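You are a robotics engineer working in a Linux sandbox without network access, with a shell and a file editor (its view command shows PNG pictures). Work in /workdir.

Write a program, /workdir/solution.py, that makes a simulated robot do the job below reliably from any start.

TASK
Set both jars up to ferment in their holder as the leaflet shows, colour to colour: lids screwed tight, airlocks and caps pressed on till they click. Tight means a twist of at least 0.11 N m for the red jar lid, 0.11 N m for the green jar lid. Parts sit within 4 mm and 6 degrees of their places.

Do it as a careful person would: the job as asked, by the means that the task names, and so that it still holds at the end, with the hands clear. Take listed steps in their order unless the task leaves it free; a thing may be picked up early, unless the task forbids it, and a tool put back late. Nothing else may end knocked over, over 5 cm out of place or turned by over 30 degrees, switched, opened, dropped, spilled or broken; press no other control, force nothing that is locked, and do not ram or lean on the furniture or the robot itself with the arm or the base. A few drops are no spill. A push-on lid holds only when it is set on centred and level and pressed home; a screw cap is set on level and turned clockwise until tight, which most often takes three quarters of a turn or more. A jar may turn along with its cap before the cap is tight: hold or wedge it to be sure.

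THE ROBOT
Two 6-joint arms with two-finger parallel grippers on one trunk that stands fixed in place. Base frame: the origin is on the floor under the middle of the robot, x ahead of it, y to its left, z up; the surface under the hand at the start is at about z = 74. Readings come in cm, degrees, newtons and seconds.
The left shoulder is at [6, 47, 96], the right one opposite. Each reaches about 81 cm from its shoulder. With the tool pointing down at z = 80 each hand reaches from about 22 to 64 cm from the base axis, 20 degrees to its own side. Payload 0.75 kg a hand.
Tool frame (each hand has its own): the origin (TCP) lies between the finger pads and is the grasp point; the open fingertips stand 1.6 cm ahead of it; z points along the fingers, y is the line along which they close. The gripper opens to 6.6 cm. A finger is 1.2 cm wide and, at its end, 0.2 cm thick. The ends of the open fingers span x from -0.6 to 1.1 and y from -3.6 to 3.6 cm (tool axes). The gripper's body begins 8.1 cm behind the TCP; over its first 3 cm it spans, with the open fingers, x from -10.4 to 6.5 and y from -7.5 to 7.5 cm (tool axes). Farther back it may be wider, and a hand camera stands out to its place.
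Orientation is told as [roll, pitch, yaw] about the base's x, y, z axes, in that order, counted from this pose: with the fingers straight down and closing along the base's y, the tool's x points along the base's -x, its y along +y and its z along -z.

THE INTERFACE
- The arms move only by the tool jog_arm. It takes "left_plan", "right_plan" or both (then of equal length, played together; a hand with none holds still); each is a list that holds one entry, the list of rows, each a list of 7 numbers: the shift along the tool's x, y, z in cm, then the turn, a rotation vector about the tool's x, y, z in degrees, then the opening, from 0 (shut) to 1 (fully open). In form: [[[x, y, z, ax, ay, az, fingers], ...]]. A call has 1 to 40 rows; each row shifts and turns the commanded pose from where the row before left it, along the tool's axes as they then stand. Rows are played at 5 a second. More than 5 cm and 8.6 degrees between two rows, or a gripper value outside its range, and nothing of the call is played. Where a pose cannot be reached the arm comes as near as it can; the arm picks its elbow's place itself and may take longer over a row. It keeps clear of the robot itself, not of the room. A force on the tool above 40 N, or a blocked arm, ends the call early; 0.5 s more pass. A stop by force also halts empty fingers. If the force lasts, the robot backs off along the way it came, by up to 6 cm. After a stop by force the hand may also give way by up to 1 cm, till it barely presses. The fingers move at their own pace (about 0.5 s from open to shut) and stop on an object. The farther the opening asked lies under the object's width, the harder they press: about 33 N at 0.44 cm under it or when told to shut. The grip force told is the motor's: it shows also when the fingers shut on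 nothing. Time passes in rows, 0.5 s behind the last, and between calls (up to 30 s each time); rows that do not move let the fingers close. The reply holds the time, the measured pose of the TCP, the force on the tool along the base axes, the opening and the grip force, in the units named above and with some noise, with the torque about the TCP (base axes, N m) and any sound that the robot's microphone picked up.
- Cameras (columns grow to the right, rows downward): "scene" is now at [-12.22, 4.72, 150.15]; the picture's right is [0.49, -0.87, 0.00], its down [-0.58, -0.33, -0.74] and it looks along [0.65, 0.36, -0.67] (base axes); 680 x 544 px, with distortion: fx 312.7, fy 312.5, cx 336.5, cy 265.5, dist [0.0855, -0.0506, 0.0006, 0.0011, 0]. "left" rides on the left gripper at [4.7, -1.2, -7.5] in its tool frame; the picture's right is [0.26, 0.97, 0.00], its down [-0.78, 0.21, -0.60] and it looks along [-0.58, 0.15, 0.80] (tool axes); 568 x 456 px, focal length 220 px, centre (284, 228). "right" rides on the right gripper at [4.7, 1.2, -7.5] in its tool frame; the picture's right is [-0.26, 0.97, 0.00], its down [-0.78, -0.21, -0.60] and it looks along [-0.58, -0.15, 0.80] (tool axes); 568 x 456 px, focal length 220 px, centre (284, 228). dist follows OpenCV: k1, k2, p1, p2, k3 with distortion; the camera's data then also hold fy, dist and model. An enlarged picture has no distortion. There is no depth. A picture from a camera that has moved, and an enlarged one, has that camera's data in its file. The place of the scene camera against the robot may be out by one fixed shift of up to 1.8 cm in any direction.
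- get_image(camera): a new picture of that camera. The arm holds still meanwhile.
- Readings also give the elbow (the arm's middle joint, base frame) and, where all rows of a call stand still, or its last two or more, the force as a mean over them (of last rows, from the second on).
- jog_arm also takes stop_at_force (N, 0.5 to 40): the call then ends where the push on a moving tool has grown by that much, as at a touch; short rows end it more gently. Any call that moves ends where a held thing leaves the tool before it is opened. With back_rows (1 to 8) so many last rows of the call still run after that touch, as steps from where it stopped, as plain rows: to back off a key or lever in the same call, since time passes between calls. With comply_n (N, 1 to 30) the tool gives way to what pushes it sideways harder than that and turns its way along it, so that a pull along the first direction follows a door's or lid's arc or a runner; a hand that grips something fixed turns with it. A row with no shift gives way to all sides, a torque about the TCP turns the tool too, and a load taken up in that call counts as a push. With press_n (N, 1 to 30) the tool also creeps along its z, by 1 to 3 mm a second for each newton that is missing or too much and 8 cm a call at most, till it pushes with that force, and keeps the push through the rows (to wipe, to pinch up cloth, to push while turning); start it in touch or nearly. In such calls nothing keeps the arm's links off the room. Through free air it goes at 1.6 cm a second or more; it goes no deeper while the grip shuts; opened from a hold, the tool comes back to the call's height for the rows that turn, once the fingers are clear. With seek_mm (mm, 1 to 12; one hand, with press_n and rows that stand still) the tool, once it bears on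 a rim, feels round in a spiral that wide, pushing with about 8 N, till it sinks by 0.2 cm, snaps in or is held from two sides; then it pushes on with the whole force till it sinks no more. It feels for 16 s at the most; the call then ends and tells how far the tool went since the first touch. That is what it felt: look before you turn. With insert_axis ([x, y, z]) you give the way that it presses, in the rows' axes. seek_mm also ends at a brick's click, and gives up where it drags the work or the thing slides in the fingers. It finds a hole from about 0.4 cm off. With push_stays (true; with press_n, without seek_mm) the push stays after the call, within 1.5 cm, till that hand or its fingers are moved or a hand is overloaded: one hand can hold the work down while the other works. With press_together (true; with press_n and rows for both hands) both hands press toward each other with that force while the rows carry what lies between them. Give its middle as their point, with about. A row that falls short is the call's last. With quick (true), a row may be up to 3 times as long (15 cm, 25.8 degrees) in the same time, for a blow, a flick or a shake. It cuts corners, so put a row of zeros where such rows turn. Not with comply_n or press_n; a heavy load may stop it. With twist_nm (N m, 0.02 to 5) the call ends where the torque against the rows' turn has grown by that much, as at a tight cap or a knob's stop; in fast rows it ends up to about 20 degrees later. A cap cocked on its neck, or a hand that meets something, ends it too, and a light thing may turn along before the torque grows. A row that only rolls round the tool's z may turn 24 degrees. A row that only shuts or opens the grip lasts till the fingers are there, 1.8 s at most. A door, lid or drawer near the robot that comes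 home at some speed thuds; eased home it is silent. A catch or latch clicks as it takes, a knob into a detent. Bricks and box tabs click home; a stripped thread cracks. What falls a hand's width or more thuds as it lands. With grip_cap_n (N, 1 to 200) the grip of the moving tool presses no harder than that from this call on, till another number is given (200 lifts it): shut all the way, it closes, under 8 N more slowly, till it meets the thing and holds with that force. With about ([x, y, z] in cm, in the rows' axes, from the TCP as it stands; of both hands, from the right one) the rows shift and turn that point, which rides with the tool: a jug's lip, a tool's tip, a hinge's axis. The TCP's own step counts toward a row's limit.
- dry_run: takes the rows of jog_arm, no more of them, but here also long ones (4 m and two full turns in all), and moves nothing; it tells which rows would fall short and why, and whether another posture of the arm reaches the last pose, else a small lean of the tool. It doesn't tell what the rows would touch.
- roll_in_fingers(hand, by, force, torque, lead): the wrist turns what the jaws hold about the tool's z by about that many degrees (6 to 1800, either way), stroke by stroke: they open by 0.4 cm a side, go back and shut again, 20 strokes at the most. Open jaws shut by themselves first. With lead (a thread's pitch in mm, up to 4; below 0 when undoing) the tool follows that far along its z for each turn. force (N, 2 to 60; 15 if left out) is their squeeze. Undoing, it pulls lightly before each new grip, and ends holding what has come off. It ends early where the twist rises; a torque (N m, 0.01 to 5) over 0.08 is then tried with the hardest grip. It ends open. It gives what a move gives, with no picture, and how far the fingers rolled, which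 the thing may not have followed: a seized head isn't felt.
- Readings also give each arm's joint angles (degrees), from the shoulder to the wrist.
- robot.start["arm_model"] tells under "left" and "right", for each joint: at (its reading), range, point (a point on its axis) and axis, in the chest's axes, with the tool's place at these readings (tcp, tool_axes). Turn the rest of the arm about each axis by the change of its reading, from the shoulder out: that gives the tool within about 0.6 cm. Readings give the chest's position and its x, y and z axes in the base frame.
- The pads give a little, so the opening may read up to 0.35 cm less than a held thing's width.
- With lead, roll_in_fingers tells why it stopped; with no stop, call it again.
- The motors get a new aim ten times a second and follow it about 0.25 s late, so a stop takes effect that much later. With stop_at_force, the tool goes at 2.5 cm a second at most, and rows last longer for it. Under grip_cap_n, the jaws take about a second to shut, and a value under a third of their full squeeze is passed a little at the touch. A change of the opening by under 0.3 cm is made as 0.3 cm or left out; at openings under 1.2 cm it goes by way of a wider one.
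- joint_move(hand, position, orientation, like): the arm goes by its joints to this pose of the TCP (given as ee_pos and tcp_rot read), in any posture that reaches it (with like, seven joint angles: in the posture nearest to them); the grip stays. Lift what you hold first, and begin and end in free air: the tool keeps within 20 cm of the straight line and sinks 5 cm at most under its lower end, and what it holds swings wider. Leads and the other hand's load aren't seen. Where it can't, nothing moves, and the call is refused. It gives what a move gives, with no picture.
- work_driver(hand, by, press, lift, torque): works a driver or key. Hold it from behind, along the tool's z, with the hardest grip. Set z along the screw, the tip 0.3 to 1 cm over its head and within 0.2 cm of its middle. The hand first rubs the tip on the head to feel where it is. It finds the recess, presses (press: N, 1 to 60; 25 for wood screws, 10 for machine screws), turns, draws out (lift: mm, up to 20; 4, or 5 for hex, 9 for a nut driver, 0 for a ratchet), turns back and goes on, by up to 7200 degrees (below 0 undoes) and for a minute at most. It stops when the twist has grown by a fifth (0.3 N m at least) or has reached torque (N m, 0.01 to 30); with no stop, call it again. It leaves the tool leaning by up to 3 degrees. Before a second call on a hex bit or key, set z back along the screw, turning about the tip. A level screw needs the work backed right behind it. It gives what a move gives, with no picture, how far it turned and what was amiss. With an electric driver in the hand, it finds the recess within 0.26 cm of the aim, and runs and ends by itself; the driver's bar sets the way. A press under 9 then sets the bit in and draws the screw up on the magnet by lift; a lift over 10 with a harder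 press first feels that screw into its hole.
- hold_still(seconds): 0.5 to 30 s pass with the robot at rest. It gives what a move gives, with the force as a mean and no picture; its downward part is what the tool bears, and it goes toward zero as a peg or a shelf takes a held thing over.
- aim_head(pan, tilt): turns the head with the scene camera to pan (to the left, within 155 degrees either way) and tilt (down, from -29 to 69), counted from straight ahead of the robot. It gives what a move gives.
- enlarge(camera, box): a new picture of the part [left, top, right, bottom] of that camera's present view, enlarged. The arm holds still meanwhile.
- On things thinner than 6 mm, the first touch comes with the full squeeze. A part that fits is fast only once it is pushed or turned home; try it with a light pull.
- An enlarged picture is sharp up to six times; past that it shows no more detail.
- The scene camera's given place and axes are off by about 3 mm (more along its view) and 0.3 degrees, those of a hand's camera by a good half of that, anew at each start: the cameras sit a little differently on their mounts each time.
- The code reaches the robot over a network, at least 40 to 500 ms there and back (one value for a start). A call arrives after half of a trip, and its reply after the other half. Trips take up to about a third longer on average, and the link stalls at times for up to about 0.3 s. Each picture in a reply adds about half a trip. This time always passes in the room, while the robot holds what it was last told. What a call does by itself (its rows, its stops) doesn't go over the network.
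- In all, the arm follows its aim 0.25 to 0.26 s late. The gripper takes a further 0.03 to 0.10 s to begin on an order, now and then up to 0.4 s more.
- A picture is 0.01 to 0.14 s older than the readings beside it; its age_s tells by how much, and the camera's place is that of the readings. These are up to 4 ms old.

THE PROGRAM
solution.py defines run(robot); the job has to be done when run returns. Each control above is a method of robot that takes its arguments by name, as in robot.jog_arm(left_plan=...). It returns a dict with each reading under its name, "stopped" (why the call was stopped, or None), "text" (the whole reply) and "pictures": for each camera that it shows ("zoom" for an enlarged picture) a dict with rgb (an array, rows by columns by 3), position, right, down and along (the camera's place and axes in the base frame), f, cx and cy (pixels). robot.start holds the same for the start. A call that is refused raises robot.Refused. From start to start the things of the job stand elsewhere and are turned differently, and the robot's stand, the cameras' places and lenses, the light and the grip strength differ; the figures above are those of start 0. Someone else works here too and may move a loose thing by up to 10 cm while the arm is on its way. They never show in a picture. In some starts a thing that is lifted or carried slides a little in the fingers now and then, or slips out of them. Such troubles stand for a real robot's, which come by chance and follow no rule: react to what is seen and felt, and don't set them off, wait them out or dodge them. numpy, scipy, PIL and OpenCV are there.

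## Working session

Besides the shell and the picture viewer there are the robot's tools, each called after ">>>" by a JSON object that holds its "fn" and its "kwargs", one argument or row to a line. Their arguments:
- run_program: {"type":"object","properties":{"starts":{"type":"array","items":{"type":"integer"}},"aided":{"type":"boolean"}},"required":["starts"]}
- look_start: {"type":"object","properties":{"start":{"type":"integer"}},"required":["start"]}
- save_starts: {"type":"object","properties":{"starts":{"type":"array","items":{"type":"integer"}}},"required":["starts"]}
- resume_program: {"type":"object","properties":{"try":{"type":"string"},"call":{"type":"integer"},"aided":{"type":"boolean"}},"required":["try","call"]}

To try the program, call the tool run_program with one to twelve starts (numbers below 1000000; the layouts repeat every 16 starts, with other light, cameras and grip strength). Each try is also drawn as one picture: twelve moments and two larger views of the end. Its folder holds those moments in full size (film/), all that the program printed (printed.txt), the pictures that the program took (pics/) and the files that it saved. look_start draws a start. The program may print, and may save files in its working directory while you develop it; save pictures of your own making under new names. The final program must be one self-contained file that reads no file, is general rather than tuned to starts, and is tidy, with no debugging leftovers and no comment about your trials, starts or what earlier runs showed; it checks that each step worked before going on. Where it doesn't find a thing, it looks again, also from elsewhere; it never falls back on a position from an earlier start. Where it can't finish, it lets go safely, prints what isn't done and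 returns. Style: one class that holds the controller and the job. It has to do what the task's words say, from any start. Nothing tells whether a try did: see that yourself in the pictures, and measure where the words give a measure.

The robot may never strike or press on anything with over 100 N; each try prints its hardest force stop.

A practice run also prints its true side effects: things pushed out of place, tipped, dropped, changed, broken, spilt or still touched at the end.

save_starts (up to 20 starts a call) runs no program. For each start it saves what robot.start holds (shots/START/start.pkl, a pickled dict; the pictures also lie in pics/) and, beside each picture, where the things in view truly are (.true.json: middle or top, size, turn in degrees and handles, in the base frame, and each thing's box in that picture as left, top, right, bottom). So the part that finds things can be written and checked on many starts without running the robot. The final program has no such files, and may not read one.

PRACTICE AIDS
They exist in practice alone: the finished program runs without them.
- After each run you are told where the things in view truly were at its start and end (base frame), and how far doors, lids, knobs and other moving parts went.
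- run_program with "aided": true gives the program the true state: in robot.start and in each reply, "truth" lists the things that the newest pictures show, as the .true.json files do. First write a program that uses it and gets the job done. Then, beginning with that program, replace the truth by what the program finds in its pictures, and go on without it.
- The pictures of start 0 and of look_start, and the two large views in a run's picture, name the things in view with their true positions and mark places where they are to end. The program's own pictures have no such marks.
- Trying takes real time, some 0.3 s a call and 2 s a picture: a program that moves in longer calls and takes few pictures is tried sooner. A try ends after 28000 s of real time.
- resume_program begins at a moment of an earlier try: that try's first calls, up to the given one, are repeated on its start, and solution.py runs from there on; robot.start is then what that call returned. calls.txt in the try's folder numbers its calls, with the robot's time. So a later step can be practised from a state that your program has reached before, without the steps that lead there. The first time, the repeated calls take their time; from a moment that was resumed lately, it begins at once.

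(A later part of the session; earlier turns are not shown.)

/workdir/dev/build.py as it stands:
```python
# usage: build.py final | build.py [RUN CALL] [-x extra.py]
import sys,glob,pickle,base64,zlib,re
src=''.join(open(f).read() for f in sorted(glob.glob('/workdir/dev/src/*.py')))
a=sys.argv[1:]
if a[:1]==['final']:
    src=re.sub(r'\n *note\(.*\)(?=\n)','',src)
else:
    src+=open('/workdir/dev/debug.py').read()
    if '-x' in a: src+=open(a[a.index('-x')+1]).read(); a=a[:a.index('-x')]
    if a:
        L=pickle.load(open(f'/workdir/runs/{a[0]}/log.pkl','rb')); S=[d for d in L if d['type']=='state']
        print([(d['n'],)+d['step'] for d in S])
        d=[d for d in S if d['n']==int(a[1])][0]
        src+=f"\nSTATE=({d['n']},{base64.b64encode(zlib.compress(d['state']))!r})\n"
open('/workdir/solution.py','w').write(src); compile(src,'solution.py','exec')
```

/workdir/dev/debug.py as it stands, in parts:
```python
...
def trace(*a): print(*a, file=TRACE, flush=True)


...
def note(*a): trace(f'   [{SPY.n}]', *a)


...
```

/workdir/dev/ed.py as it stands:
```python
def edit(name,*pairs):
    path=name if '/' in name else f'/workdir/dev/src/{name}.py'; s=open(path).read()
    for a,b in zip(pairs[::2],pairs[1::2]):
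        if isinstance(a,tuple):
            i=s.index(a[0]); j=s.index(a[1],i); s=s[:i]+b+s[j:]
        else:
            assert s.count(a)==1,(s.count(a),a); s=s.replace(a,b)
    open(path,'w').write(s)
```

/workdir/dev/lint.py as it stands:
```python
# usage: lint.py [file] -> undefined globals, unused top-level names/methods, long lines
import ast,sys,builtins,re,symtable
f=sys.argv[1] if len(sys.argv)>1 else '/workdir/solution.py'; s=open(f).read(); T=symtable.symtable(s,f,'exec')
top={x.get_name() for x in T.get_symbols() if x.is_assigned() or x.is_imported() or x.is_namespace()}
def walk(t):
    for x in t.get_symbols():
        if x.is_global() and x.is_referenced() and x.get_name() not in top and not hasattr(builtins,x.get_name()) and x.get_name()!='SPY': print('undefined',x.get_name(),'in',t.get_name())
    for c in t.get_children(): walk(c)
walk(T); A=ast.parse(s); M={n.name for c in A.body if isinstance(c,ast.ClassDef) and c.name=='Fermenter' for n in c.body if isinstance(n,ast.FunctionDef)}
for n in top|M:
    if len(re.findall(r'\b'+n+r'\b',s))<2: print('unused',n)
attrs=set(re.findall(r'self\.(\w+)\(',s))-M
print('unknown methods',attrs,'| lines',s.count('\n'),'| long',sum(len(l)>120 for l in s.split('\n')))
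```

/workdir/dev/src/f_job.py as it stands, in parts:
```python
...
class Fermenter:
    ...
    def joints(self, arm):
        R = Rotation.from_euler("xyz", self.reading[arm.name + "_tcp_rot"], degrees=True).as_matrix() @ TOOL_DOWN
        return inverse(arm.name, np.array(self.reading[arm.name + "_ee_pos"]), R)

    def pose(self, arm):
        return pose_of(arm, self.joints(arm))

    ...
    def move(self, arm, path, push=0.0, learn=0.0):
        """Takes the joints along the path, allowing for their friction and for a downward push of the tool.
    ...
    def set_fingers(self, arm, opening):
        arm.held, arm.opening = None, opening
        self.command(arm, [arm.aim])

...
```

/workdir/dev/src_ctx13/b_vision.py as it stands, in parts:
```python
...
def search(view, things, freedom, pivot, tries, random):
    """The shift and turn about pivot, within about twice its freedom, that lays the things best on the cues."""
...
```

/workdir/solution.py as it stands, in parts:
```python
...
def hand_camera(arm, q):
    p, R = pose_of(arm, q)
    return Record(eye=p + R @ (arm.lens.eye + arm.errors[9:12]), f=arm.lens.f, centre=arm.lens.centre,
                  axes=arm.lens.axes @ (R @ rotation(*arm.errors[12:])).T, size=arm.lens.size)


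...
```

```bash
cd /workdir/dev && cat > t_gf.py <<'E'
import glob,re,sys,collections,numpy as np
D=collections.defaultdict(list)
for a in sys.argv[1:]:
  for f in sorted(glob.glob(f'/workdir/runs/{a}*/trace.txt')):
    kind=None
    for l in open(f):
        m=re.search(r'cpu\d+ (?:pick|screw) ?(\w*)',l)
        if m: kind=m[1] or 'screw'
        m=re.search(r'\[(\d+)\] grasp error \[(.*?)\] force \[(.*?)\]',l)
        if m: D[kind].append((f.split('/')[-2],int(m[1]),[float(x) for x in m[2].split()],[float(x) for x in m[3].split(',')]))
for k,v in D.items():
    fz=np.array([x[3][2] for x in v]); ez=np.array([x[2][2] for x in v])
    print(k,len(v),'fz pct',np.percentile(fz,[5,25,50,75,90,95,100]).round(1),'ez',np.percentile(ez,[5,50,95]).round(2),'n>6',(fz>6).sum())
    for x in v:
        if x[3][2]>7: print('    ',x)
E
python3 t_gf.py 043 045 049 050 059; grep -h "errors" ../runs/059*/trace.txt | cut -c1-110 | sed -n '2~2p'
```

```text
jar 118 fz pct [0.7 1.3 1.6 1.9 2.2 2.3 2.7] ez [-0.16 -0.02  0.09] n>6 0
weight 113 fz pct [1.3 1.8 2.  2.4 2.8 2.9 3.3] ez [-0.13 -0.01  0.09] n>6 0
lid 112 fz pct [ 1.8  4.   6.   8.  11.3 12.9 17.8] ez [-0.02  0.1   0.23] n>6 56
     ('043_start59', 242, [-0.07, -0.12, 0.13], [-2.5, -2.3, 7.2])
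     ('043_start60', 262, [-0.29, -0.07, 0.15], [-8.3, 8.4, 10.4])
     ('043_start61', 307, [-0.21, 0.03, 0.14], [-8.1, 3.3, 8.7])
     ('045_start72', 251, [0.09, -0.0, 0.2], [-5.0, 5.4, 7.1])
     ('045_start72', 383, [0.16, 0.14, 0.16], [1.6, 4.7, 13.2])
     ('045_start73', 251, [0.21, -0.16, 0.14], [1.7, -5.4, 7.6])
     ('045_start74', 271, [0.09, 0.19, 0.08], [-3.6, 8.2, 9.5])
     ('045_start75', 244, [0.05, -0.21, 0.11], [-2.7, -2.2, 9.4])
     ('045_start77', 247, [0.01, 0.04, 0.1], [-7.4, 0.3, 7.3])
     ('045_start77', 318, [-0.03, -0.04, 0.11], [-9.3, 6.3, 9.4])
     ('045_start78', 264, [-0.1, 0.16, 0.17], [-8.9, 7.5, 11.7])
     ('045_start78', 337, [0.13, -0.11, 0.17], [-0.9, -3.8, 12.5])
     ('045_start79', 255, [0.14, 0.09, 0.1], [0.6, 2.7, 7.1])
     ('045_start79', 323, [0.03, 0.14, 0.12], [-3.1, 1.1, 8.7])
     ('045_start80', 245, [-0.17, -0.25, 0.09], [-8.6, -3.0, 8.4])
     ('049_start109', 318, [-0.23, 0.05, 0.2], [-6.8, 3.7, 7.8])
     ('049_start114', 316, [0.01, 0.13, 0.18], [-6.7, 4.2, 7.9])
     ('049_start117', 246, [0.11, 0.09, 0.09], [1.5, 2.3, 7.8])
     ('049_start117', 315, [0.1, 0.02, 0.09], [1.9, 2.3, 10.0])
     ('049_start118', 248, [0.16, -0.04, 0.15], [1.6, 2.0, 8.1])
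     ('049_start118', 318, [0.24, 0.08, 0.13], [2.1, 6.2, 17.8])
     ('049_start119', 334, [0.08, 0.04, 0.03], [-0.6, -4.0, 10.7])
     ('049_start122', 248, [-0.09, 0.2, 0.14], [-4.6, 7.8, 8.0])
     ('050_start123', 246, [-0.01, -0.19, 0.05], [-3.1, -1.8, 7.6])
     ('050_start124', 270, [-0.27, 0.03, 0.3], [-11.4, 9.9, 13.3])
     ('050_start124', 338, [-0.23, -0.05, 0.26], [-5.9, 8.9, 8.2])
     ('050_start127', 251, [0.2, 0.09, 0.16], [1.4, 4.7, 10.3])
     ('050_start127', 364, [-0.21, 0.15, 0.21], [-8.6, 1.7, 12.4])
     ('050_start128', 244, [-0.05, -0.16, 0.15], [-11.3, -3.2, 12.6])
     ('050_start130', 249, [-0.02, 0.2, 0.12], [-3.8, 6.6, 7.7])
     ('050_start130', 319, [-0.13, 0.17, 0.12], [-6.6, 4.1, 7.1])
     ('050_start131', 442, [0.21, -0.03, 0.1], [3.1, 3.3, 7.2])
     ('050_start132', 345, [-0.12, 0.22, 0.06], [-2.8, 8.8, 8.9])
     ('050_start133', 315, [-0.08, 0.03, -0.01], [2.6, 2.3, 7.6])
     ('059_start134', 241, [0.11, 0.03, 0.14], [3.5, 2.5, 11.6])
     ('059_start134', 313, [0.13, 0.15, 0.14], [1.4, 6.4, 17.8])
     ('059_start134', 348, [-0.16, 0.17, 0.12], [-10.4, 5.7, 9.9])
     ('059_start135', 240, [0.06, -0.18, 0.05], [-0.2, -2.2, 9.7])
     ('059_start136', 248, [0.01, 0.19, 0.2], [-8.7, 8.0, 11.3])
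     ('059_start136', 316, [0.05, 0.14, 0.22], [-0.5, 6.1, 16.3])
     ('059_start137', 236, [0.09, -0.2, 0.23], [0.1, -2.5, 7.7])
     ('059_start139', 243, [0.08, -0.18, 0.33], [-3.6, -3.0, 14.4])
     ('059_start141', 247, [-0.02, -0.14, 0.04], [-10.5, 1.6, 8.0])
     ('059_start141', 315, [-0.29, 0.07, 0.12], [-9.2, 4.6, 11.1])
     ('059_start143', 253, [0.11, 0.04, 0.09], [2.2, 2.7, 8.0])
     ('059_start144', 248, [0.02, -0.11, 0.11], [-7.3, -3.4, 7.5])
airlock 196 fz pct [ 1.1  1.6  2.1  2.7  4.2  5.9 10.6] ez [-0.14 -0.    0.25] n>6 10
     ('045_start80', 381, [0.15, -0.08, 0.26], [1.2, -0.6, 10.6])
     ('050_start127', 431, [-0.24, -0.06, 0.26], [-14.3, 5.4, 8.7])
     ('050_start129', 458, [-0.06, -0.05, 0.12], [-6.2, 6.7, 7.1])
     ('059_start135', 386, [0.04, -0.22, 0.19], [-4.3, 0.1, 10.0])
     ('059_start144', 390, [0.1, -0.05, 0.23], [0.3, -1.4, 9.1])
     ('059_start145', 507, [0.08, 0.08, 0.24], [-7.4, 8.0, 7.2])
float 131 fz pct [0.9 1.4 1.8 2.2 2.4 2.7 3.3] ez [-0.14 -0.01  0.09] n>6 0
cap 144 fz pct [ 1.3  1.9  2.7  3.6  5.2  7.7 13.9] ez [-0.07  0.04  0.16] n>6 11
     ('045_start76', 599, [-0.22, 0.06, 0.13], [-11.6, 5.1, 12.9])
     ('045_start78', 608, [-0.21, 0.04, 0.09], [-5.3, 6.7, 9.0])
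     ('049_start122', 625, [-0.11, -0.04, 0.06], [-5.7, 6.9, 7.8])
     ('050_start124', 582, [-0.22, -0.01, 0.18], [-11.5, 5.6, 12.6])
     ('050_start127', 592, [-0.23, -0.02, 0.09], [-6.9, 6.7, 8.4])
     ('050_start128', 626, [0.01, 0.1, 0.05], [-5.0, 6.5, 13.9])
     ('059_start139', 658, [0.14, 0.12, 0.25], [-3.3, 8.4, 10.1])
     ('059_start141', 636, [-0.26, -0.06, 0.03], [-7.4, 8.5, 8.8])
   errors [ 0.23  0.38  0.12  2.01  0.8  -2.16 -0.5  -0.34  0.48 -0.05  0.24 -0.14 -0.04  0.03 -0.01] gains [0
   errors [-0.74  0.37  0.12 -1.66 -0.66  0.17  0.75 -0.92  0.34  0.01 -0.01 -0.39  0.04  0.13 -0.  ] gains [1
   errors [ 0.33 -0.1   0.08  0.73 -0.14 -6.02 -1.12 -0.67  0.23 -0.01 -0.06 -0.07 -0.08  0.04  0.03] gains [0
   errors [-0.82  0.29  0.36 -2.07 -2.85 -0.21 -1.26  1.15  0.51  0.18 -0.07 -0.11  0.15  0.07  0.  ] gains [1
   errors [ 0.15 -0.11 -0.16  0.86 -0.92  0.83 -1.39  0.28  0.28  0.04 -0.19 -0.1   0.21  0.04  0.01] gains [0
   errors [-0.71  0.33  0.41 -2.21 -0.97  3.67 -0.42 -0.88  0.36  0.03  0.03 -0.42 -0.17  0.04 -0.02] gains [1
   errors [ 0.38  0.13 -0.07  0.8  -0.97  1.84 -1.62 -1.19  0.16 -0.01  0.06 -0.08 -0.08  0.03 -0.01] gains [1
   errors [-0.19  0.19 -0.32  0.07  1.55  1.65  0.16 -0.82 -0.03  0.03 -0.01  0.06  0.21  0.05 -0.01] gains [0
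   errors [ 0.23 -0.43  0.02 -0.39 -0.08 -1.76 -1.17 -0.44 -0.22 -0.1  -0.03 -0.02  0.07  0.21  0.01] gains [1
   errors [-0.23 -0.03  0.48  0.05  0.23  0.55  0.03 -1.02  0.29  0.16 -0.04 -0.35  0.01  0.05 -0.  ] gains [1
   errors [ 0.31 -0.34 -0.04  1.42  0.46 -4.14  1.17  0.32 -0.21  0.34  0.05 -0.24  0.25  0.27  0.  ] gains [1
   errors [ 0.94 -0.04  0.88  2.67 -3.04  1.41 -1.87  0.2   0.47  0.1  -0.06 -0.05 -0.09 -0.02 -0.  ] gains [1
```

```bash
cd /workdir && cat dev/src/a_geometry.py dev/src/e_calib.py
```

```text
"""Sets two jars up to ferment: jars, weights, lids, airlocks, floats and caps, in that order.

The head camera maps the table. Each arm is calibrated against that map with its hand camera,
which then guides every grasp and every fit. Lengths are in cm, angles in degrees.
"""
from contextlib import suppress
from functools import partial
from types import SimpleNamespace as Record

import cv2
import numpy as np
from scipy.optimize import least_squares
from scipy.spatial.transform import Rotation

# ---------------------------------------------------------------- geometry and kinematics

UP = np.array([0.0, 0.0, 1.0])
TABLE = 74.0
TOOL_DOWN = np.diag([-1.0, 1.0, -1.0])
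SHOULDER = {"left": np.array([6.0, 47.0, 96.0]), "right": np.array([6.0, -47.0, 96.0])}
UPPER_ARM, FOREARM, HAND = np.hypot(30, 6), 30.0, 20.0
ELBOW_RISE = np.degrees(np.arctan2(30, 6))
JOINT_LOW = np.array([-150, -80, 22, -160, 14, -165])
JOINT_HIGH = np.array([150, 66, 165, 160, 118, 165])


def unit(v):
    return v / np.maximum(np.linalg.norm(v, axis=-1, keepdims=True), 1e-12)


def rotation(*vector):
    return cv2.Rodrigues(np.radians(np.array(vector, float)))[0]


def rotvec(R):
    return np.degrees(Rotation.from_matrix(R).as_rotvec())


def bearing(v):
    return np.degrees(np.arctan2(v[1], v[0]))


def heading(angle):
    return np.array([np.cos(np.radians(angle)), np.sin(np.radians(angle)), 0.0])


def span(v):
    """Horizontal length."""
    return np.hypot(v[..., 0], v[..., 1])


def swing(a, b):
    """The smallest rotation that takes the unit vector a to b."""
    axis = np.cross(a, b)
    return rotation(*unit(axis) * np.degrees(np.arctan2(np.linalg.norm(axis), a @ b)))


def tool_axes(azimuth, tilt):
    """Fingers down, then raised by tilt towards azimuth; they close along a level line."""
    return rotation(0, 0, azimuth) @ rotation(0, -tilt, 0) @ TOOL_DOWN


def forward(hand, q):
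    """Tool place, tool axes and Jacobian (per degree) for the six joint angles."""
    shoulder, waist = SHOULDER[hand], rotation(0, 0, q[0])
    elbow = shoulder + UPPER_ARM * (waist @ rotation(0, q[1] - ELBOW_RISE, 0))[:, 0]
    forearm = waist @ rotation(0, q[1] + q[2] - 90, 0)
    wrist = elbow + FOREARM * forearm[:, 0]
    bent = forearm @ rotation(-q[3], 0, 0) @ rotation(0, q[4], 0)
    R = bent @ rotation(-q[5], 0, 0) @ rotation(0, -90, 0) @ TOOL_DOWN
    p = wrist + HAND * R[:, 2]
    axes = np.array([UP, waist[:, 1], waist[:, 1], -forearm[:, 0], bent[:, 1], -bent[:, 0]])
    levers = p - np.array([shoulder, shoulder, elbow, wrist, wrist, wrist])
    return p, R, np.vstack([np.radians(np.cross(axes, levers)).T, axes.T])


def inverse(hand, p, R):
    """Joint angles for a tool pose; beyond its reach the arm comes out straight."""
    wrist = p - HAND * R[:, 2] - SHOULDER[hand]
    cosine = (wrist @ wrist - UPPER_ARM ** 2 - FOREARM ** 2) / (2 * UPPER_ARM * FOREARM)
    bend = np.arccos(np.clip(cosine, -1, 1))
    rise = np.degrees(np.arctan2(wrist[2], span(wrist))
                      + np.arctan2(FOREARM * np.sin(bend), UPPER_ARM + FOREARM * np.cos(bend)))
    bend = np.degrees(bend)
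    forearm = rotation(0, 0, bearing(wrist)) @ rotation(0, bend - rise, 0)
    M = forearm.T @ R @ TOOL_DOWN @ rotation(0, 90, 0)
    turns = np.degrees([-np.arctan2(M[1, 0], -M[2, 0]), np.arccos(np.clip(M[0, 0], -1, 1)),
                        -np.arctan2(M[0, 1], M[0, 2])])
    return np.r_[bearing(wrist), ELBOW_RISE - rise, bend + 90 - ELBOW_RISE, turns]


def wrist_motion(hand, q):
    """How the wrist's place follows the three big joints (per degree)."""
    _, R, J = forward(hand, q)
    return J[:3, :3] - np.radians(np.cross(J[3:, :3].T, HAND * R[:, 2])).T


def descents(hand, q):
    """How far outward the wrist goes for each cm by which the shoulder, and by which the elbow, lowers it."""
    J = wrist_motion(hand, q)
    return heading(q[0]) @ J[:, 1:] / -J[2, 1:]


def loads(hand, q, weight):
    """The torques (N m) of gravity on shoulder and elbow, with this weight (N) in the fingers."""
    p, R, _ = forward(hand, q)
    elbow = UPPER_ARM * np.cos(np.radians(ELBOW_RISE - q[1]))
    levers = (p - np.outer([HAND, 12, 0], R[:, 2]) - SHOULDER[hand]) @ heading(q[0])
    weights = np.array([4.4, 7.4, weight])
    return (8.3 * elbow + weights @ levers) / 100, weights @ (levers - elbow) / 100


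def joint_margin(q):
    return min(np.min(q - JOINT_LOW), np.min(JOINT_HIGH - q))


# ---------------------------------------------------------------- the arms' own errors

# N m for each degree that a joint is held off its command.
STIFFNESS = np.radians([43, 265, 227, 10.4, 37, 10.4])
# How far off the joints' zeros, the arm's stand, and the hand camera's place and aim are likely to be.
ERROR_SIZES = np.array([1, 1, 1, 3, 3, 3] + [1.0] * 3 + [0.18] * 3 + [0.2] * 3)


def lag(arm, q, way):
    """How far friction leaves the joints from their command when they last went this way (0: at rest)."""
    bare, (shoulder, elbow) = loads(arm.name, q, 0.0)[0], loads(arm.name, q, weight_of(arm.held))
    rising = np.array([-0.12, 0.07 * bare - 0.22, -0.08, -0.24, -0.17, -0.2]) + arm.bias[0]
    falling = np.array([0.12, 0.26 * shoulder + 0.64, 0.3 * elbow - 0.15, 0.12, 0.28, 0.2]) + arm.bias[1]
    return (rising + falling) / 2 + way * (rising - falling) / 2


def yielding(arm, q, push):
    """How far the command has to lie beyond q for the tool to push down with this force."""
    return -push * np.degrees(forward(arm.name, q)[2][2]) / 100 / STIFFNESS


def step_to(arm, q):
    """The shift and turn, in the tool's axes, from the arm's command to these joints."""
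    (p0, R0), (p1, R1, _) = arm.command, forward(arm.name, q)
    return np.r_[(p1 - p0) @ R0, rotvec(R0.T @ R1)]


def viewpoints(arm, world, centres, count):
    """Joint angles, as unlike each other as may be, from which the hand camera sees many of the centres."""
    poses = []
    for centre in centres:
        for tilt, offset in ((5, 0), (10, -50), (10, 50), (28, -35), (28, 35), (42, 0), (42, -25), (42, 25)):
            R = tool_axes(bearing(centre - SHOULDER[arm.name]) + offset, tilt)
            q = joints_for(arm, centre * [1, 1, 0] + TABLE * UP - R @ [3, 0, 18 / np.cos(np.radians(tilt))], R)
            if joint_margin(q) > 6 and q[2] < 135 and abs(q[3]) < 100 and clearance(arm, world, q, FULL_OPENING) > 4:
                camera = hand_camera(arm, q)
                local = (centres - camera.eye) @ R
                seen = in_frame(camera, centres, 30) & (local[:, 0] > -0.45 * local[:, 2]) & (local[:, 2] < 40)
                poses.append((seen.sum(), q))
    poses = [q for seen, q in sorted(poses, key=lambda pose: -pose[0])[:len(poses) * 2 // 3]]
    chosen = poses[:1]
    while len(chosen) < min(count, len(poses)):
        chosen.append(max(poses, key=lambda q: min(np.linalg.norm((q - c) * [2, 2, 2, 1, 1, 1]) for c in chosen)))
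    return chosen[:1] + sorted(chosen[1:], key=lambda q: q[5])


def solve_errors(arm):
    """The errors of the arm that explain best where its camera has seen points of the map."""
    def misfit(scaled):
        trial = Record(**{**vars(arm), "errors": scaled * ERROR_SIZES})
        return np.concatenate([(project(hand_camera(trial, q), points) - pixels).ravel() / np.sqrt(len(points))
                               for q, points, pixels in arm.sightings] + [scaled / 2])

    return least_squares(misfit, arm.errors / ERROR_SIZES, loss="soft_l1", max_nfev=12).x * ERROR_SIZES


def fit_held(view, held, p, R):
    """Finds the part that a tool at this pose holds; it may have slid down and tipped between the fingers."""
    pivot, yaw = p + R[:, 2], bearing(R[:, 1]) - 90
    firm = fit(view, [held], np.array([0.15, 0.12, 0.15, 1, 1, 0]), pivot, yaw)
    slides = [fit(view, [moved(held, -drop * UP)], np.array([0.6, 0.15, 0.6, 2, 7, 0]), pivot, yaw, [3000] * 2)
              for drop in np.arange(0.3 * np.ptp(surroundings(held, 0)[:, 2]))]
    slid = max(slides, key=lambda result: result.merit)
    if slid.merit > firm.merit + 0.06:
        note("slid", slid.thing.p - held.p)
        return slid
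    return firm


def frame_round(camera, points):
    """The box of the picture, in its own proportions, that holds the points."""
    pixels = np.clip(project(camera, points), 0, camera.size)
    size = camera.size * np.clip((np.ptp(pixels, axis=0) / camera.size).max(), 1 / 6, 1)
    corner = np.clip((pixels.min(0) + pixels.max(0) - size) / 2, 0, camera.size - size)
    return [int(round(value)) for value in (*corner, *(corner + size))]


def surroundings(thing, margin):
    """Points that enclose a thing with this margin."""
    rings = [circle(radius(thing) + margin, z, 12)[0] for z in (-margin, height(thing) + margin)]
    return np.vstack(rings) @ thing.R.T + thing.p
```

```bash
cd /workdir/dev && python3 - <<'E'
from ed import edit
edit('f_job',
'''        note("grasp error", self.pose(arm)[0] - p, "force", self.reading[arm.name + "_ft_force"])
''','''        note("grasp error", self.pose(arm)[0] - p, "force", self.reading[arm.name + "_ft_force"])
        if self.reading[arm.name + "_ft_force"][2] > 5:
            self.ease_off(arm)
            note("eased", self.pose(arm)[0] - p, "force", self.reading[arm.name + "_ft_force"])
''',
'''        with suppress(RuntimeError):
            self.move(arm, [self.joints(arm)])
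        self.set_fingers(arm, opening)
''','''        with suppress(RuntimeError):
            self.ease_off(arm)
        self.set_fingers(arm, opening)
''',
'''    def slide(self, arm, p, R, step=1.0, **options):
''','''    def ease_off(self, arm):
        """Takes the push off whatever the tool bears on."""
        self.move(arm, [self.joints(arm)])

    def slide(self, arm, p, R, step=1.0, **options):
''')
edit('d_plan','Record(level=0.9, overlap=1.0, floor=0.1','Record(level=0.9, overlap=1.0, floor=0.2')
E
grep -n TROUBLE -B5 -A6 ../runs/059_start141/trace.txt ../runs/059_start148/trace.txt | cut -d/ -f3- | cut -c1-170; grep -h "turned" ../runs/059*/trace.txt | awk '{print $3}' | awk 'p>$1{print p} {p=$1} END{print p}' | sort -n | tr '\n' ' '; cd ..; python3 dev/build.py 059_start134 306
```

```text
059_start141/trace.txt-399-[503] t932 cpu69 install float green
059_start141/trace.txt-400-   [503] tilt 35 cost 1.3
059_start141/trace.txt-401-[503] t932 cpu70 pick float 
059_start141/trace.txt-402-   [507] fit floatx1 q0.72 shift [ 0.07  0.03 -0.01] turn [-0. -0. -0.]
059_start141/trace.txt-403-   [509] grasp error [-0.11 -0.07 -0.07] force [-7.4, 2.7, 2.0]
059_start141/trace.txt:404:   [510] TROUBLE the float is not between the fingers 
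059_start141/trace.txt-405-[510] t947 cpu70 free_hands
059_start141/trace.txt-406-[512] t950 cpu70 survey
059_start141/trace.txt-407-   [521] float None q0.96 [63.26 22.79 75.59] 0 1
059_start141/trace.txt-408-   [521] loose ['red cap', 'green cap', 'float', 'float']
059_start141/trace.txt-409-[521] t959 cpu73 install float green
059_start141/trace.txt-410-[521] t959 cpu73 inspect float
--
059_start148/trace.txt-179-   [198] fit weightx1 q0.88 shift [ 0.13 -0.08 -0.07] turn [-0.2  0.3  0. ]
059_start148/trace.txt-180-[198] t402 cpu36 install weight red
059_start148/trace.txt-181-   [198] tilt 25 cost 0.9
059_start148/trace.txt-182-[198] t402 cpu36 pick weight 
059_start148/trace.txt-183-   [202] fit weightx1 q0.04 shift [ 0.02 -0.03  0.  ] turn [ 0.  0. -0.]
059_start148/trace.txt:184:   [202] TROUBLE the weight is not where it was 
059_start148/trace.txt-185-[202] t415 cpu37 free_hands
059_start148/trace.txt-186-[202] t415 cpu37 survey
059_start148/trace.txt-187-   [211] weight None q0.89 [28.27 31.17 75.44] 0 0
059_start148/trace.txt-188-   [211] loose ['red lid', 'green lid', 'red airlock', 'green airlock', 'red cap', 'green cap', 'float', 'float', 'weight']
059_start148/trace.txt-189-[211] t425 cpu40 install weight red
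059_start148/trace.txt-190-[211] t425 cpu40 inspect weight
600 650 650 650 650 650 650 650 650 650 650 650 650 650 650 650 650 650 650 750 750 750 750 850 [(59, 'jar', 'red'), (104, 'jar', 'green'), (149, 'weight', 'red'), (192, 'weight', 'green'), (235, 'lid', 'red'), (306, 'lid', 'green'), (417, 'airlock', 'red'), (474, 'airlock', 'green'), (535, 'float', 'red'), (573, 'float', 'green'), (611, 'cap', 'red'), (657, 'cap', 'green')]
```

>>> {"fn": "resume_program", "kwargs": {
  "try": "runs/059_start134",
  "call": 306
}}

```text
start 134: the program ran to its end; ended at 1376 s after 380 calls; force stops 0; side effects: none; picture: runs/060_start134/film.png
truly, at the start (base frame, cm): jar holder middle [45.6, 7.6, 75.5], turned 96.0 degrees; beet jar middle [41.9, 29.3, 79.7], turned -156.0 degrees; glass weight middle [29.2, 1.8, 75.4], turned -146.0 degrees; airlock float middle [33.6, 21.6, 75.6], turned -173.0 degrees; bean jar middle [55.9, 40.7, 79.7], turned 161.0 degrees; glass weight middle [41.3, 41.7, 75.4], turned -45.0 degrees; airlock float middle [35.0, -16.2, 75.6], turned -97.0 degrees; red jar lid middle [28.4, 29.6, 75.4], turned -167.0 degrees; red airlock middle [24.9, 19.7, 75.6], turned -63.0 degrees; red airlock cap middle [27.4, -8.8, 74.6], turned -89.0 degrees; green jar lid middle [27.9, 42.9, 75.4], turned 113.0 degrees; green airlock middle [22.9, -20.5, 75.6], turned 67.0 degrees; green airlock cap middle [26.4, 9.3, 74.6], turned -47.0 degrees; drying block middle [48.0, -12.5, 75.0], turned -90.0 degrees; leaflet middle [68.0, 4.2, 87.3], turned -98.0 degrees
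truly, at the end (base frame, cm): jar holder middle [45.5, 7.6, 75.5], turned 95.0 degrees; beet jar middle [45.9, 2.2, 80.5], turned 114.0 degrees; glass weight middle [45.8, 2.2, 84.4], turned 155.0 degrees; airlock float middle [45.8, 2.3, 90.8], turned -122.0 degrees; bean jar middle [44.9, 13.1, 80.5], turned 32.0 degrees; glass weight middle [44.7, 13.1, 84.4], turned -116.0 degrees; airlock float middle [44.9, 13.1, 90.8], turned -72.0 degrees; red jar lid middle [45.9, 2.2, 86.5], turned 0.0 degrees; red airlock middle [45.9, 2.2, 89.8], turned 177.0 degrees; red airlock cap middle [45.9, 2.2, 93.1], turned -37.0 degrees; green jar lid middle [44.9, 13.1, 86.5], turned -109.0 degrees; green airlock middle [44.9, 13.1, 89.8], turned 123.0 degrees; green airlock cap middle [44.9, 13.1, 93.1], turned 31.0 degrees; lock peg middle [26.5, 61.0, 76.1], turned -90.0 degrees; hub nut middle [26.5, 53.0, 74.8], turned 0.0 degrees; square slider middle [36.0, 51.5, 75.5], turned -96.0 degrees
Both jars are set up.
```

```bash
cd /workdir/dev && grep -E "grasp error|eased|turned|width| pick" ../runs/060_start134/trace.txt | cut -c1-150
```

```text
[306] t637 cpu1 pick lid 
   [313] grasp error [0.15 0.05 0.05] force [2.9, 4.5, 12.9]
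   [314] eased [0.14 0.07 0.06] force [-0.6, -1.8, 1.9]
   [315] width 5.63
   [339] turned 50 depth 0.82 [-0.05, 0.35, -0.01] [-3.1, 0.3, 5.8] 5.6
   [344] turned 150 depth 0.94 [-0.14, 0.24, 0.03] [-6.0, 2.8, 6.7] 5.77
   [349] turned 250 depth 0.96 [0.04, 0.37, 0.03] [-3.7, 0.8, 6.4] 5.77
   [354] turned 350 depth 1.09 [-0.17, 0.2, 0.07] [-5.5, 1.5, 5.7] 5.63
   [359] turned 450 depth 1.25 [-0.11, 0.15, 0.07] [-5.1, 1.6, 5.7] 5.8
   [364] turned 550 depth 1.34 [-0.12, 0.15, 0.3] [-3.7, -2.1, 13.4] 5.74
   [369] turned 650 depth 1.35 [-0.17, 0.24, 0.32] [-5.0, 0.9, 14.3] 5.63
[376] t794 cpu11 pick airlock 
   [382] grasp error [-0.15  0.18 -0.1 ] force [-1.3, 3.2, 3.1]
   [383] width 3.04
[393] t838 cpu12 pick airlock 
   [400] grasp error [-0.13  0.   -0.11] force [-5.3, 1.9, 2.4]
   [401] width 3.1
[432] t910 cpu24 pick airlock 
   [439] grasp error [-0.08 -0.09 -0.02] force [-1.9, -2.4, 2.9]
   [440] width 3.19
[451] t968 cpu25 pick airlock 
   [459] grasp error [-0.19  0.12 -0.11] force [-3.5, 8.1, 2.3]
   [460] width 3.07
[495] t1054 cpu28 pick float 
   [501] grasp error [-0.2   0.23 -0.14] force [-2.5, 1.9, 1.4]
   [502] width 1.8
[533] t1122 cpu30 pick float 
   [539] grasp error [ 0.03  0.04 -0.03] force [-5.1, 9.5, 1.6]
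   [540] width 1.83
[571] t1187 cpu32 pick cap 
   [577] grasp error [0.11 0.12 0.05] force [-1.9, 8.2, 7.9]
   [578] eased [0.15 0.1  0.07] force [0.8, -0.5, 0.1]
   [579] width 3.83
[644] t1301 cpu35 pick cap 
   [650] grasp error [0.02 0.1  0.04] force [-2.5, 6.8, 6.7]
   [651] eased [0.03 0.09 0.05] force [-1.2, 0.4, 0.6]
   [652] width 3.86
```

```bash
cd /workdir && python3 dev/build.py final && python3 dev/lint.py; grep -nE "note\(|traceback|truth|open\(|pickle|start ?[0-9]|trial|run [0-9]" solution.py; cat dev/src/c_survey.py
```

```text
unused __init__
unknown methods set() | lines 1922 | long 0
1177:        trial = Record(**{**vars(arm), "errors": scaled * ERROR_SIZES})
1178:        return np.concatenate([(project(hand_camera(trial, q), points) - pixels).ravel() / np.sqrt(len(points))
# ---------------------------------------------------------------- the map of the table

TABLE_AREA = (17.0, 90.0, -36.0, 72.0)
TABLE_MIDDLE = np.array([50.0, 15.0, TABLE])
TILE = (200, 160)
REACH = 75.0


def tile_boxes(camera):
    """Overlapping boxes of the head camera's picture that together show the place of work."""
    corners = np.array([(x, y, TABLE) for x in (19, 50, 82) for y in (-32, 15, 64)] + [(78, 60, 87)])
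    pixels = project(camera, corners)
    low, high = np.maximum(pixels.min(0) - 8, 0), np.minimum(pixels.max(0) + 8, camera.size)
    columns, rows = (np.linspace(a, b - size, int(np.ceil((b - a - 20) / (size - 20)))).astype(int).tolist()
                     for a, b, size in zip(low, high, TILE))
    return [[x, y, x + TILE[0], y + TILE[1]] for x in columns for y in rows]


def mosaic(tiles):
    """Joins pictures from one place into a view that looks straight down, a millimetre to the pixel."""
    near, far, right, left = TABLE_AREA
    eye, size = tiles[0].eye, np.array([10 * (left - right), 10 * (far - near)], int)
    camera = Record(eye=eye, axes=np.array([[0.0, -1, 0], [-1, 0, 0], [0, 0, -1]]), f=10 * (eye[2] - TABLE),
                    centre=10 * np.array([left - eye[1], far - eye[0]]), size=size)
    ground = back_project(camera, np.indices(size[::-1]).reshape(2, -1).T[:, ::-1], TABLE)
    total, weights = 0.0, 1e-6
    for tile in tiles:
        pixels = np.clip(project(tile, ground), -9, 9999).reshape(size[1], size[0], 2).astype(np.float32)
        weight = np.clip(np.minimum(pixels, tile.size - 1 - pixels).min(2, keepdims=True), 0, 40) ** 2
        total = total + cv2.remap(tile.rgb, pixels, None, cv2.INTER_LINEAR) * weight
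        weights = weights + weight
    rgb = np.round(total / weights).astype(np.uint8)
    return make_view(camera, rgb, white_balance(rgb))


def resting(kind, colour, place, pitch=0, yaw=0):
    """A thing on the table with its middle over this place, its axis tipped by pitch towards yaw."""
    thing = make_thing(kind, colour, [place[0], place[1], TABLE], rotation(0, 0, yaw) @ rotation(0, pitch, 0))
    axis = thing.R[:, 2]
    lift = max(0, *[r * span(axis) - z * axis[2] for r, z in SHAPES[kind].profile])
    return moved(thing, lift * UP - height(thing) / 2 * axis * [1, 1, 0])


def all_round(kind, colour, place, pitch, step):
    """The ways for a thing to rest at this place and pitch, at yaws a step apart."""
    return [resting(kind, colour, place, pitch, yaw) for yaw in range(0, 360, step if pitch % 180 else 360)]


def spot(view, kind, colour, pitch=0, centre=TABLE_MIDDLE):
    """Looks all over a mosaic for a thing resting on the table; returns the fit that it confirms best."""
    turns, tint = kind in BLOCKS or pitch % 180 > 0, FILLING[colour] if kind == "jar" else colour or "pale"
    if kind in BLOCKS:
        marks = [("red", (-5.5, -4, 3)), ("green", (5.5, -4, 3))] if kind == "holder" else [("dark", (-3.5, 0, 2))]
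        forms = [(make_thing(kind, None, centre, rotation(0, 0, yaw)), tint, rotation(0, 0, yaw) @ at)
                 for tint, at in marks for yaw in range(0, 360, 6)]
    elif turns:
        forms = [(thing, tint, (point_on(thing, 1.5) if kind == "jar" else middle(thing)) - centre)
                 for thing in all_round(kind, colour, centre, pitch, 12)]
    else:
        marks = {"jar": [(0, 0, 7)], "float": [(0, 0, 3.1)]}.get(kind, [(-1.6, 0, 1.3), (1.6, 0, 1.3)])
        forms = [(resting(kind, colour, centre, pitch), tint, np.array(at)) for at in marks]
    seeds = {tint: 4 * np.argwhere((colour_map(view, tint) & ~view.hidden)[::4, ::4])[:, ::-1] for _, tint, _ in forms}
    guesses = []
    for thing, tint, at in forms:
        pixels = seeds[tint][::len(seeds[tint]) * len(forms) // 120000 + 1]
        shifts = back_project(view, pixels, TABLE + at[2]) - at - centre
        shifts = shifts[np.minimum(*[span(centre + shifts - shoulder) for shoulder in SHOULDER.values()]) < REACH]
        points, channels, weights = template(view, [thing], 70)
        motion = pixel_motion(view, points, centre)[..., :3].reshape(-1, 3)
        flow = (shifts @ motion.T).reshape(len(shifts), len(points), 2)
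        cues = sample(view, 3 if turns else 1.5, (project(view, points) + flow).astype(np.float32), channels) * weights
        scores = cues[:, channels < SLOPES].sum(1) * (0.1 + cues[:, channels >= SLOPES].sum(1))
        guesses += [(scores[i], thing, shifts[i]) for i in np.argsort(-scores)[:600 // len(forms)]]
    shortlist = []
    for _, thing, shift in sorted(guesses, key=lambda guess: -guess[0]):
        guess = moved(thing, shift)
        if len(shortlist) < 7 and all(span(guess.p - t.p) > 1.5 or abs(guess.R - t.R).max() > 0.4 for t in shortlist):
            shortlist.append(guess)
    spread = np.array([0.5, 0.5, 0, 0, 0, 7 * turns])
    return surest(fit(view, [guess], spread, middle(guess), tries=[1200]) for guess in shortlist)


def surest(results):
    return max(results, key=lambda result: result.quality, default=Record(quality=0.0))


def spot_from_hand(view, world, kind, colour):
    """Looks in a picture from a hand camera for a part that is not on the map, or only as clutter."""
    flat, tidy = mosaic([view]), Record(**{**vars(world), "clutter": np.empty((0, 3))})
    for thing in world.things:
        hide(flat, silhouette(flat, thing, 2))
    centre = back_project(view, [view.centre], TABLE)[0]
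    result = surest(spot(flat, kind, colour, pitch, centre) for pitch in SHAPES[kind].pitches)
    if result.quality < 0.45 or room_to(tidy, middle(result.thing)[None]) < 0.8:
        return Record(quality=0.0)
    return fit(view, result.things, np.array([0.4, 0.4, 0.1, 0, 0, 4 * is_lying(result.thing)]), middle(result.thing))


def underside(view, thing):
    """How much of the rim that only an upturned part shows is in the picture."""
    pixels = project(view, circle(*SHAPES[thing.kind].under[0], 48)[0] @ thing.R.T + thing.p)
    return np.mean(edge_offsets(view, pixels, unit(pixels - pixels.mean(0)), 3)[1] > 0.05)


def find_pose(views, part):
    """The best fit of that way of resting, near where the part is mapped, which these close views confirm best.

    Either way up a part has much the same outline, so edges that show on its underside count extra.
    """
    options = []
    for pitch in SHAPES[part.kind].pitches:
        for guess in all_round(part.kind, part.colour, middle(part), pitch, 30):
            spread = np.array([0.8, 0.8, 0.15, 0, 0, 10 * is_lying(guess)])
            results = [fit(view, [guess], spread, middle(guess), tries=[1500]) for view in views]
            quality = np.mean([result.quality + (pitch == 180 and 0.2 * underside(view, result.thing))
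                               for view, result in zip(views, results)])
            options.append(Record(quality=quality, best=surest(results)))
    return surest(options).best


def find_leaflets(view):
    """The leaning sheets, as the two ends of their foot lines, and the part of the picture that they cover."""
    pale = cv2.morphologyEx(colour_map(view, "pale").astype(np.uint8), cv2.MORPH_CLOSE, np.ones((7, 7)))
    pale = cv2.morphologyEx(pale, cv2.MORPH_OPEN, np.ones((3, 3)))
    pale[:40] = 0
    leaflets, covered = [], np.zeros(pale.shape, np.uint8)
    for contour in cv2.findContours(pale, cv2.RETR_EXTERNAL, cv2.CHAIN_APPROX_NONE)[0]:
        if cv2.contourArea(contour) < 6000 or contour[:, 0, 1].min() > 100:
            continue
        column, row = contour[::2, 0].T
        rim = back_project(view, contour[::2, 0], TABLE)
        ahead = (np.roll(rim, -4, 0) - np.roll(rim, 4, 0))[:, 1] < -1.2
        ahead &= view.cues[row, column, :SLOPES].max(1) > 240
        if ahead.sum() < 20:
            continue
        votes = []
        for yaw in np.arange(-25, 25, 0.5):
            depth = rim[ahead] @ heading(yaw)
            agree = (abs(depth[:, None] - depth) < 0.2).sum(1)
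            votes.append((agree.max(), yaw, depth[agree.argmax()]))
        _, yaw, depth = max(votes)
        on_foot = rim[abs(rim @ heading(yaw) - depth) < 0.4] @ heading(yaw + 90)
        ends = np.array([depth * heading(yaw) + side * heading(yaw + 90) + TABLE * UP
                         for side in (on_foot.min(), on_foot.max())])
        leaflets.append(Record(foot=ends.mean(0), R=rotation(0, 0, yaw), half=np.ptp(on_foot) / 2))
        top = ends + LEAFLET.height * (UP + np.tan(np.radians(LEAFLET.lean)) * heading(yaw))
        cv2.fillConvexPoly(covered, cv2.convexHull(project(view, np.vstack([ends, top])).astype(np.int32)), 1)
    return leaflets, cv2.dilate(covered, np.ones((5, 5))) > 0


def find_clutter(view, things):
    """Columns (x, y, top) of whatever else stands among or beyond the things: not wood, and not accounted for."""
    odd = ~colour_map(view, "wood") | colour_map(view, "bean") | (view.image.max(2) < 35)
    odd = cv2.morphologyEx((odd & ~view.hidden).astype(np.uint8), cv2.MORPH_OPEN, np.ones((5, 5)))
    odd = np.pad(cv2.dilate(odd, np.ones((9, 9))), 1)
    near, right, _ = np.min([thing.p for thing in things], axis=0)
    cells = np.array([(x, y, TABLE) for x in np.arange(max(near, 26), 80) for y in np.arange(right, TABLE_AREA[3])])
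    top, solid = np.zeros(len(cells)), True
    for level in np.arange(0.0, 5.6, 0.5):
        column, row = np.clip(project(view, cells + level * UP) + 1.5, 0, view.size + 1).astype(int).T
        solid = solid & (odd[row, column] > 0)
        top[solid] = level
    return (cells + np.outer(top, UP))[top > 0.9]


def find_holder(view, earlier, stacked):
    """The holder; as jars in it may hide its labels, it is looked for together with them, first where it was."""
    def fit_filled(holder, reach, tries):
        stacks, below_lids = stacked(holder).values(), Record(**vars(view))
        for thing in [thing for stack in stacks for thing in stack[2:]]:
            hide(below_lids, silhouette(view, thing, 3))
        body = [holder] + [stack[0] for stack in stacks if stack]
        return fit(below_lids, body, np.array([reach, reach, 0, 0, 0, 3 * reach]), middle(holder), tries=tries)

    results = [fit_filled(earlier.holder, 0.5, [1200])] if earlier else []
    if not results or results[0].quality < 0.6:
        spotted = spot(view, "holder", None)
        results += [fit_filled(spotted.thing, 0.5, [1200])] if spotted.quality else []
        results += [fit_filled(fit_filled(earlier.holder, 5, [9000] * 4).thing, 0.5, [1200])] if earlier else []
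    if surest(results).quality < 0.45:
        raise RuntimeError("the holder is not to be seen")
    return surest(results).thing


def find_things(view, wanted, known, mirages, later):
    """Finds the wanted (kind, colour) things, first where they are known to have been.

    On a later look the others may have fallen over, and one that shows nowhere may only be hidden.
    mirages were taken for parts before, but proved from close by to be none.
    """
    order, things, unseen = ["jar", "lid", "airlock", "weight", "cap", "float"], [], []
    sought, rest = sorted(wanted, key=lambda entry: order.index(entry[0])), Record(**vars(view))

    def keep(thing):
        things.append(thing)
        hide(view, silhouette(view, thing, 2))
        hide(rest, view.hidden)

    for mirage in mirages:
        hide(rest, silhouette(view, mirage, 0))
    for thing in known:
        result = fit(view, [thing], np.array([0.6, 0.6, 0, 0, 0, 5 * is_lying(thing)]), middle(thing))
        if result.quality > 0.68:
            keep(result.thing)
            sought.remove((thing.kind, thing.colour))
        else:
            unseen.append(thing)
    for kind, colour in sought:
        result = surest(spot(rest, kind, colour, pitch) for pitch in SHAPES[kind].pitches[:None if later else 1])
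        same = [thing for thing in unseen if (thing.kind, thing.colour) == (kind, colour)]
        note(kind, colour, "q%.2f" % result.quality, result.quality and middle(result.thing), result.quality and round(pitch_of(result.thing)), len(same))
        if result.quality > (0.68 if same else 0.6):
            keep(result.thing)
        elif same:
            keep(same[0])
            unseen = [thing for thing in unseen if thing is not same[0]]
    rack = spot(view, "rack", None)
    if rack.quality > 0.6:
        keep(rack.thing)
    return things


def read_table(view, wanted, known, earlier, stacked):
    """Finds the holder, the wanted (kind, colour) things, the leaflets and other clutter in the head's mosaic.

    known are the loose parts on the earlier such map, if any; stacked gives, for a holder, the parts that stand in it.
    """
    sag = earlier.sag if earlier else 0.0
    view.eye = view.eye - sag * UP
    hide(view, find_leaflets(view)[1])
    holder = find_holder(view, earlier, stacked)
    if not earlier:
        level = fit(view, [holder], [2, 2, 1.5, 0, 0, 3], middle(holder), tries=()).shift
        sag, holder, view.eye = level[2], moved(holder, level * [1, 1, 0]), view.eye - level[2] * UP
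    table = Record(holder=holder, sag=sag, leaflets=earlier.leaflets if earlier else find_leaflets(view)[0])
    for thing in sum(stacked(holder).values(), []):
        hide(view, silhouette(view, thing, 3))
    table.mirages = earlier.mirages if earlier else []
    table.things = find_things(view, wanted, known, table.mirages, later=earlier is not None)
    hide(view, silhouette(view, holder, 2))
    table.clutter = find_clutter(view, table.things + [holder])
    table.ground = earlier.ground if earlier else [middle(thing) for thing in table.things + [holder]]
    return table
```

```bash
cd /workdir/dev && python3 - <<'E'
from ed import edit
edit('e_calib','trial = Record','guess = Record','hand_camera(trial, q)','hand_camera(guess, q)')
E
cd .. && python3 dev/build.py final && python3 dev/lint.py && cp solution.py dev/final_061.py && cp -r dev/src dev/src_ctx14 && md5sum solution.py && tail -5 solution.py
```

```text
unused __init__
unknown methods set() | lines 1922 | long 0
a848806155f91d8d0329305c484735e2  solution.py
        print("Not done: " + ", ".join(undone) if undone else "Both jars are set up.")


def run(robot):
    Fermenter(robot).run()
```

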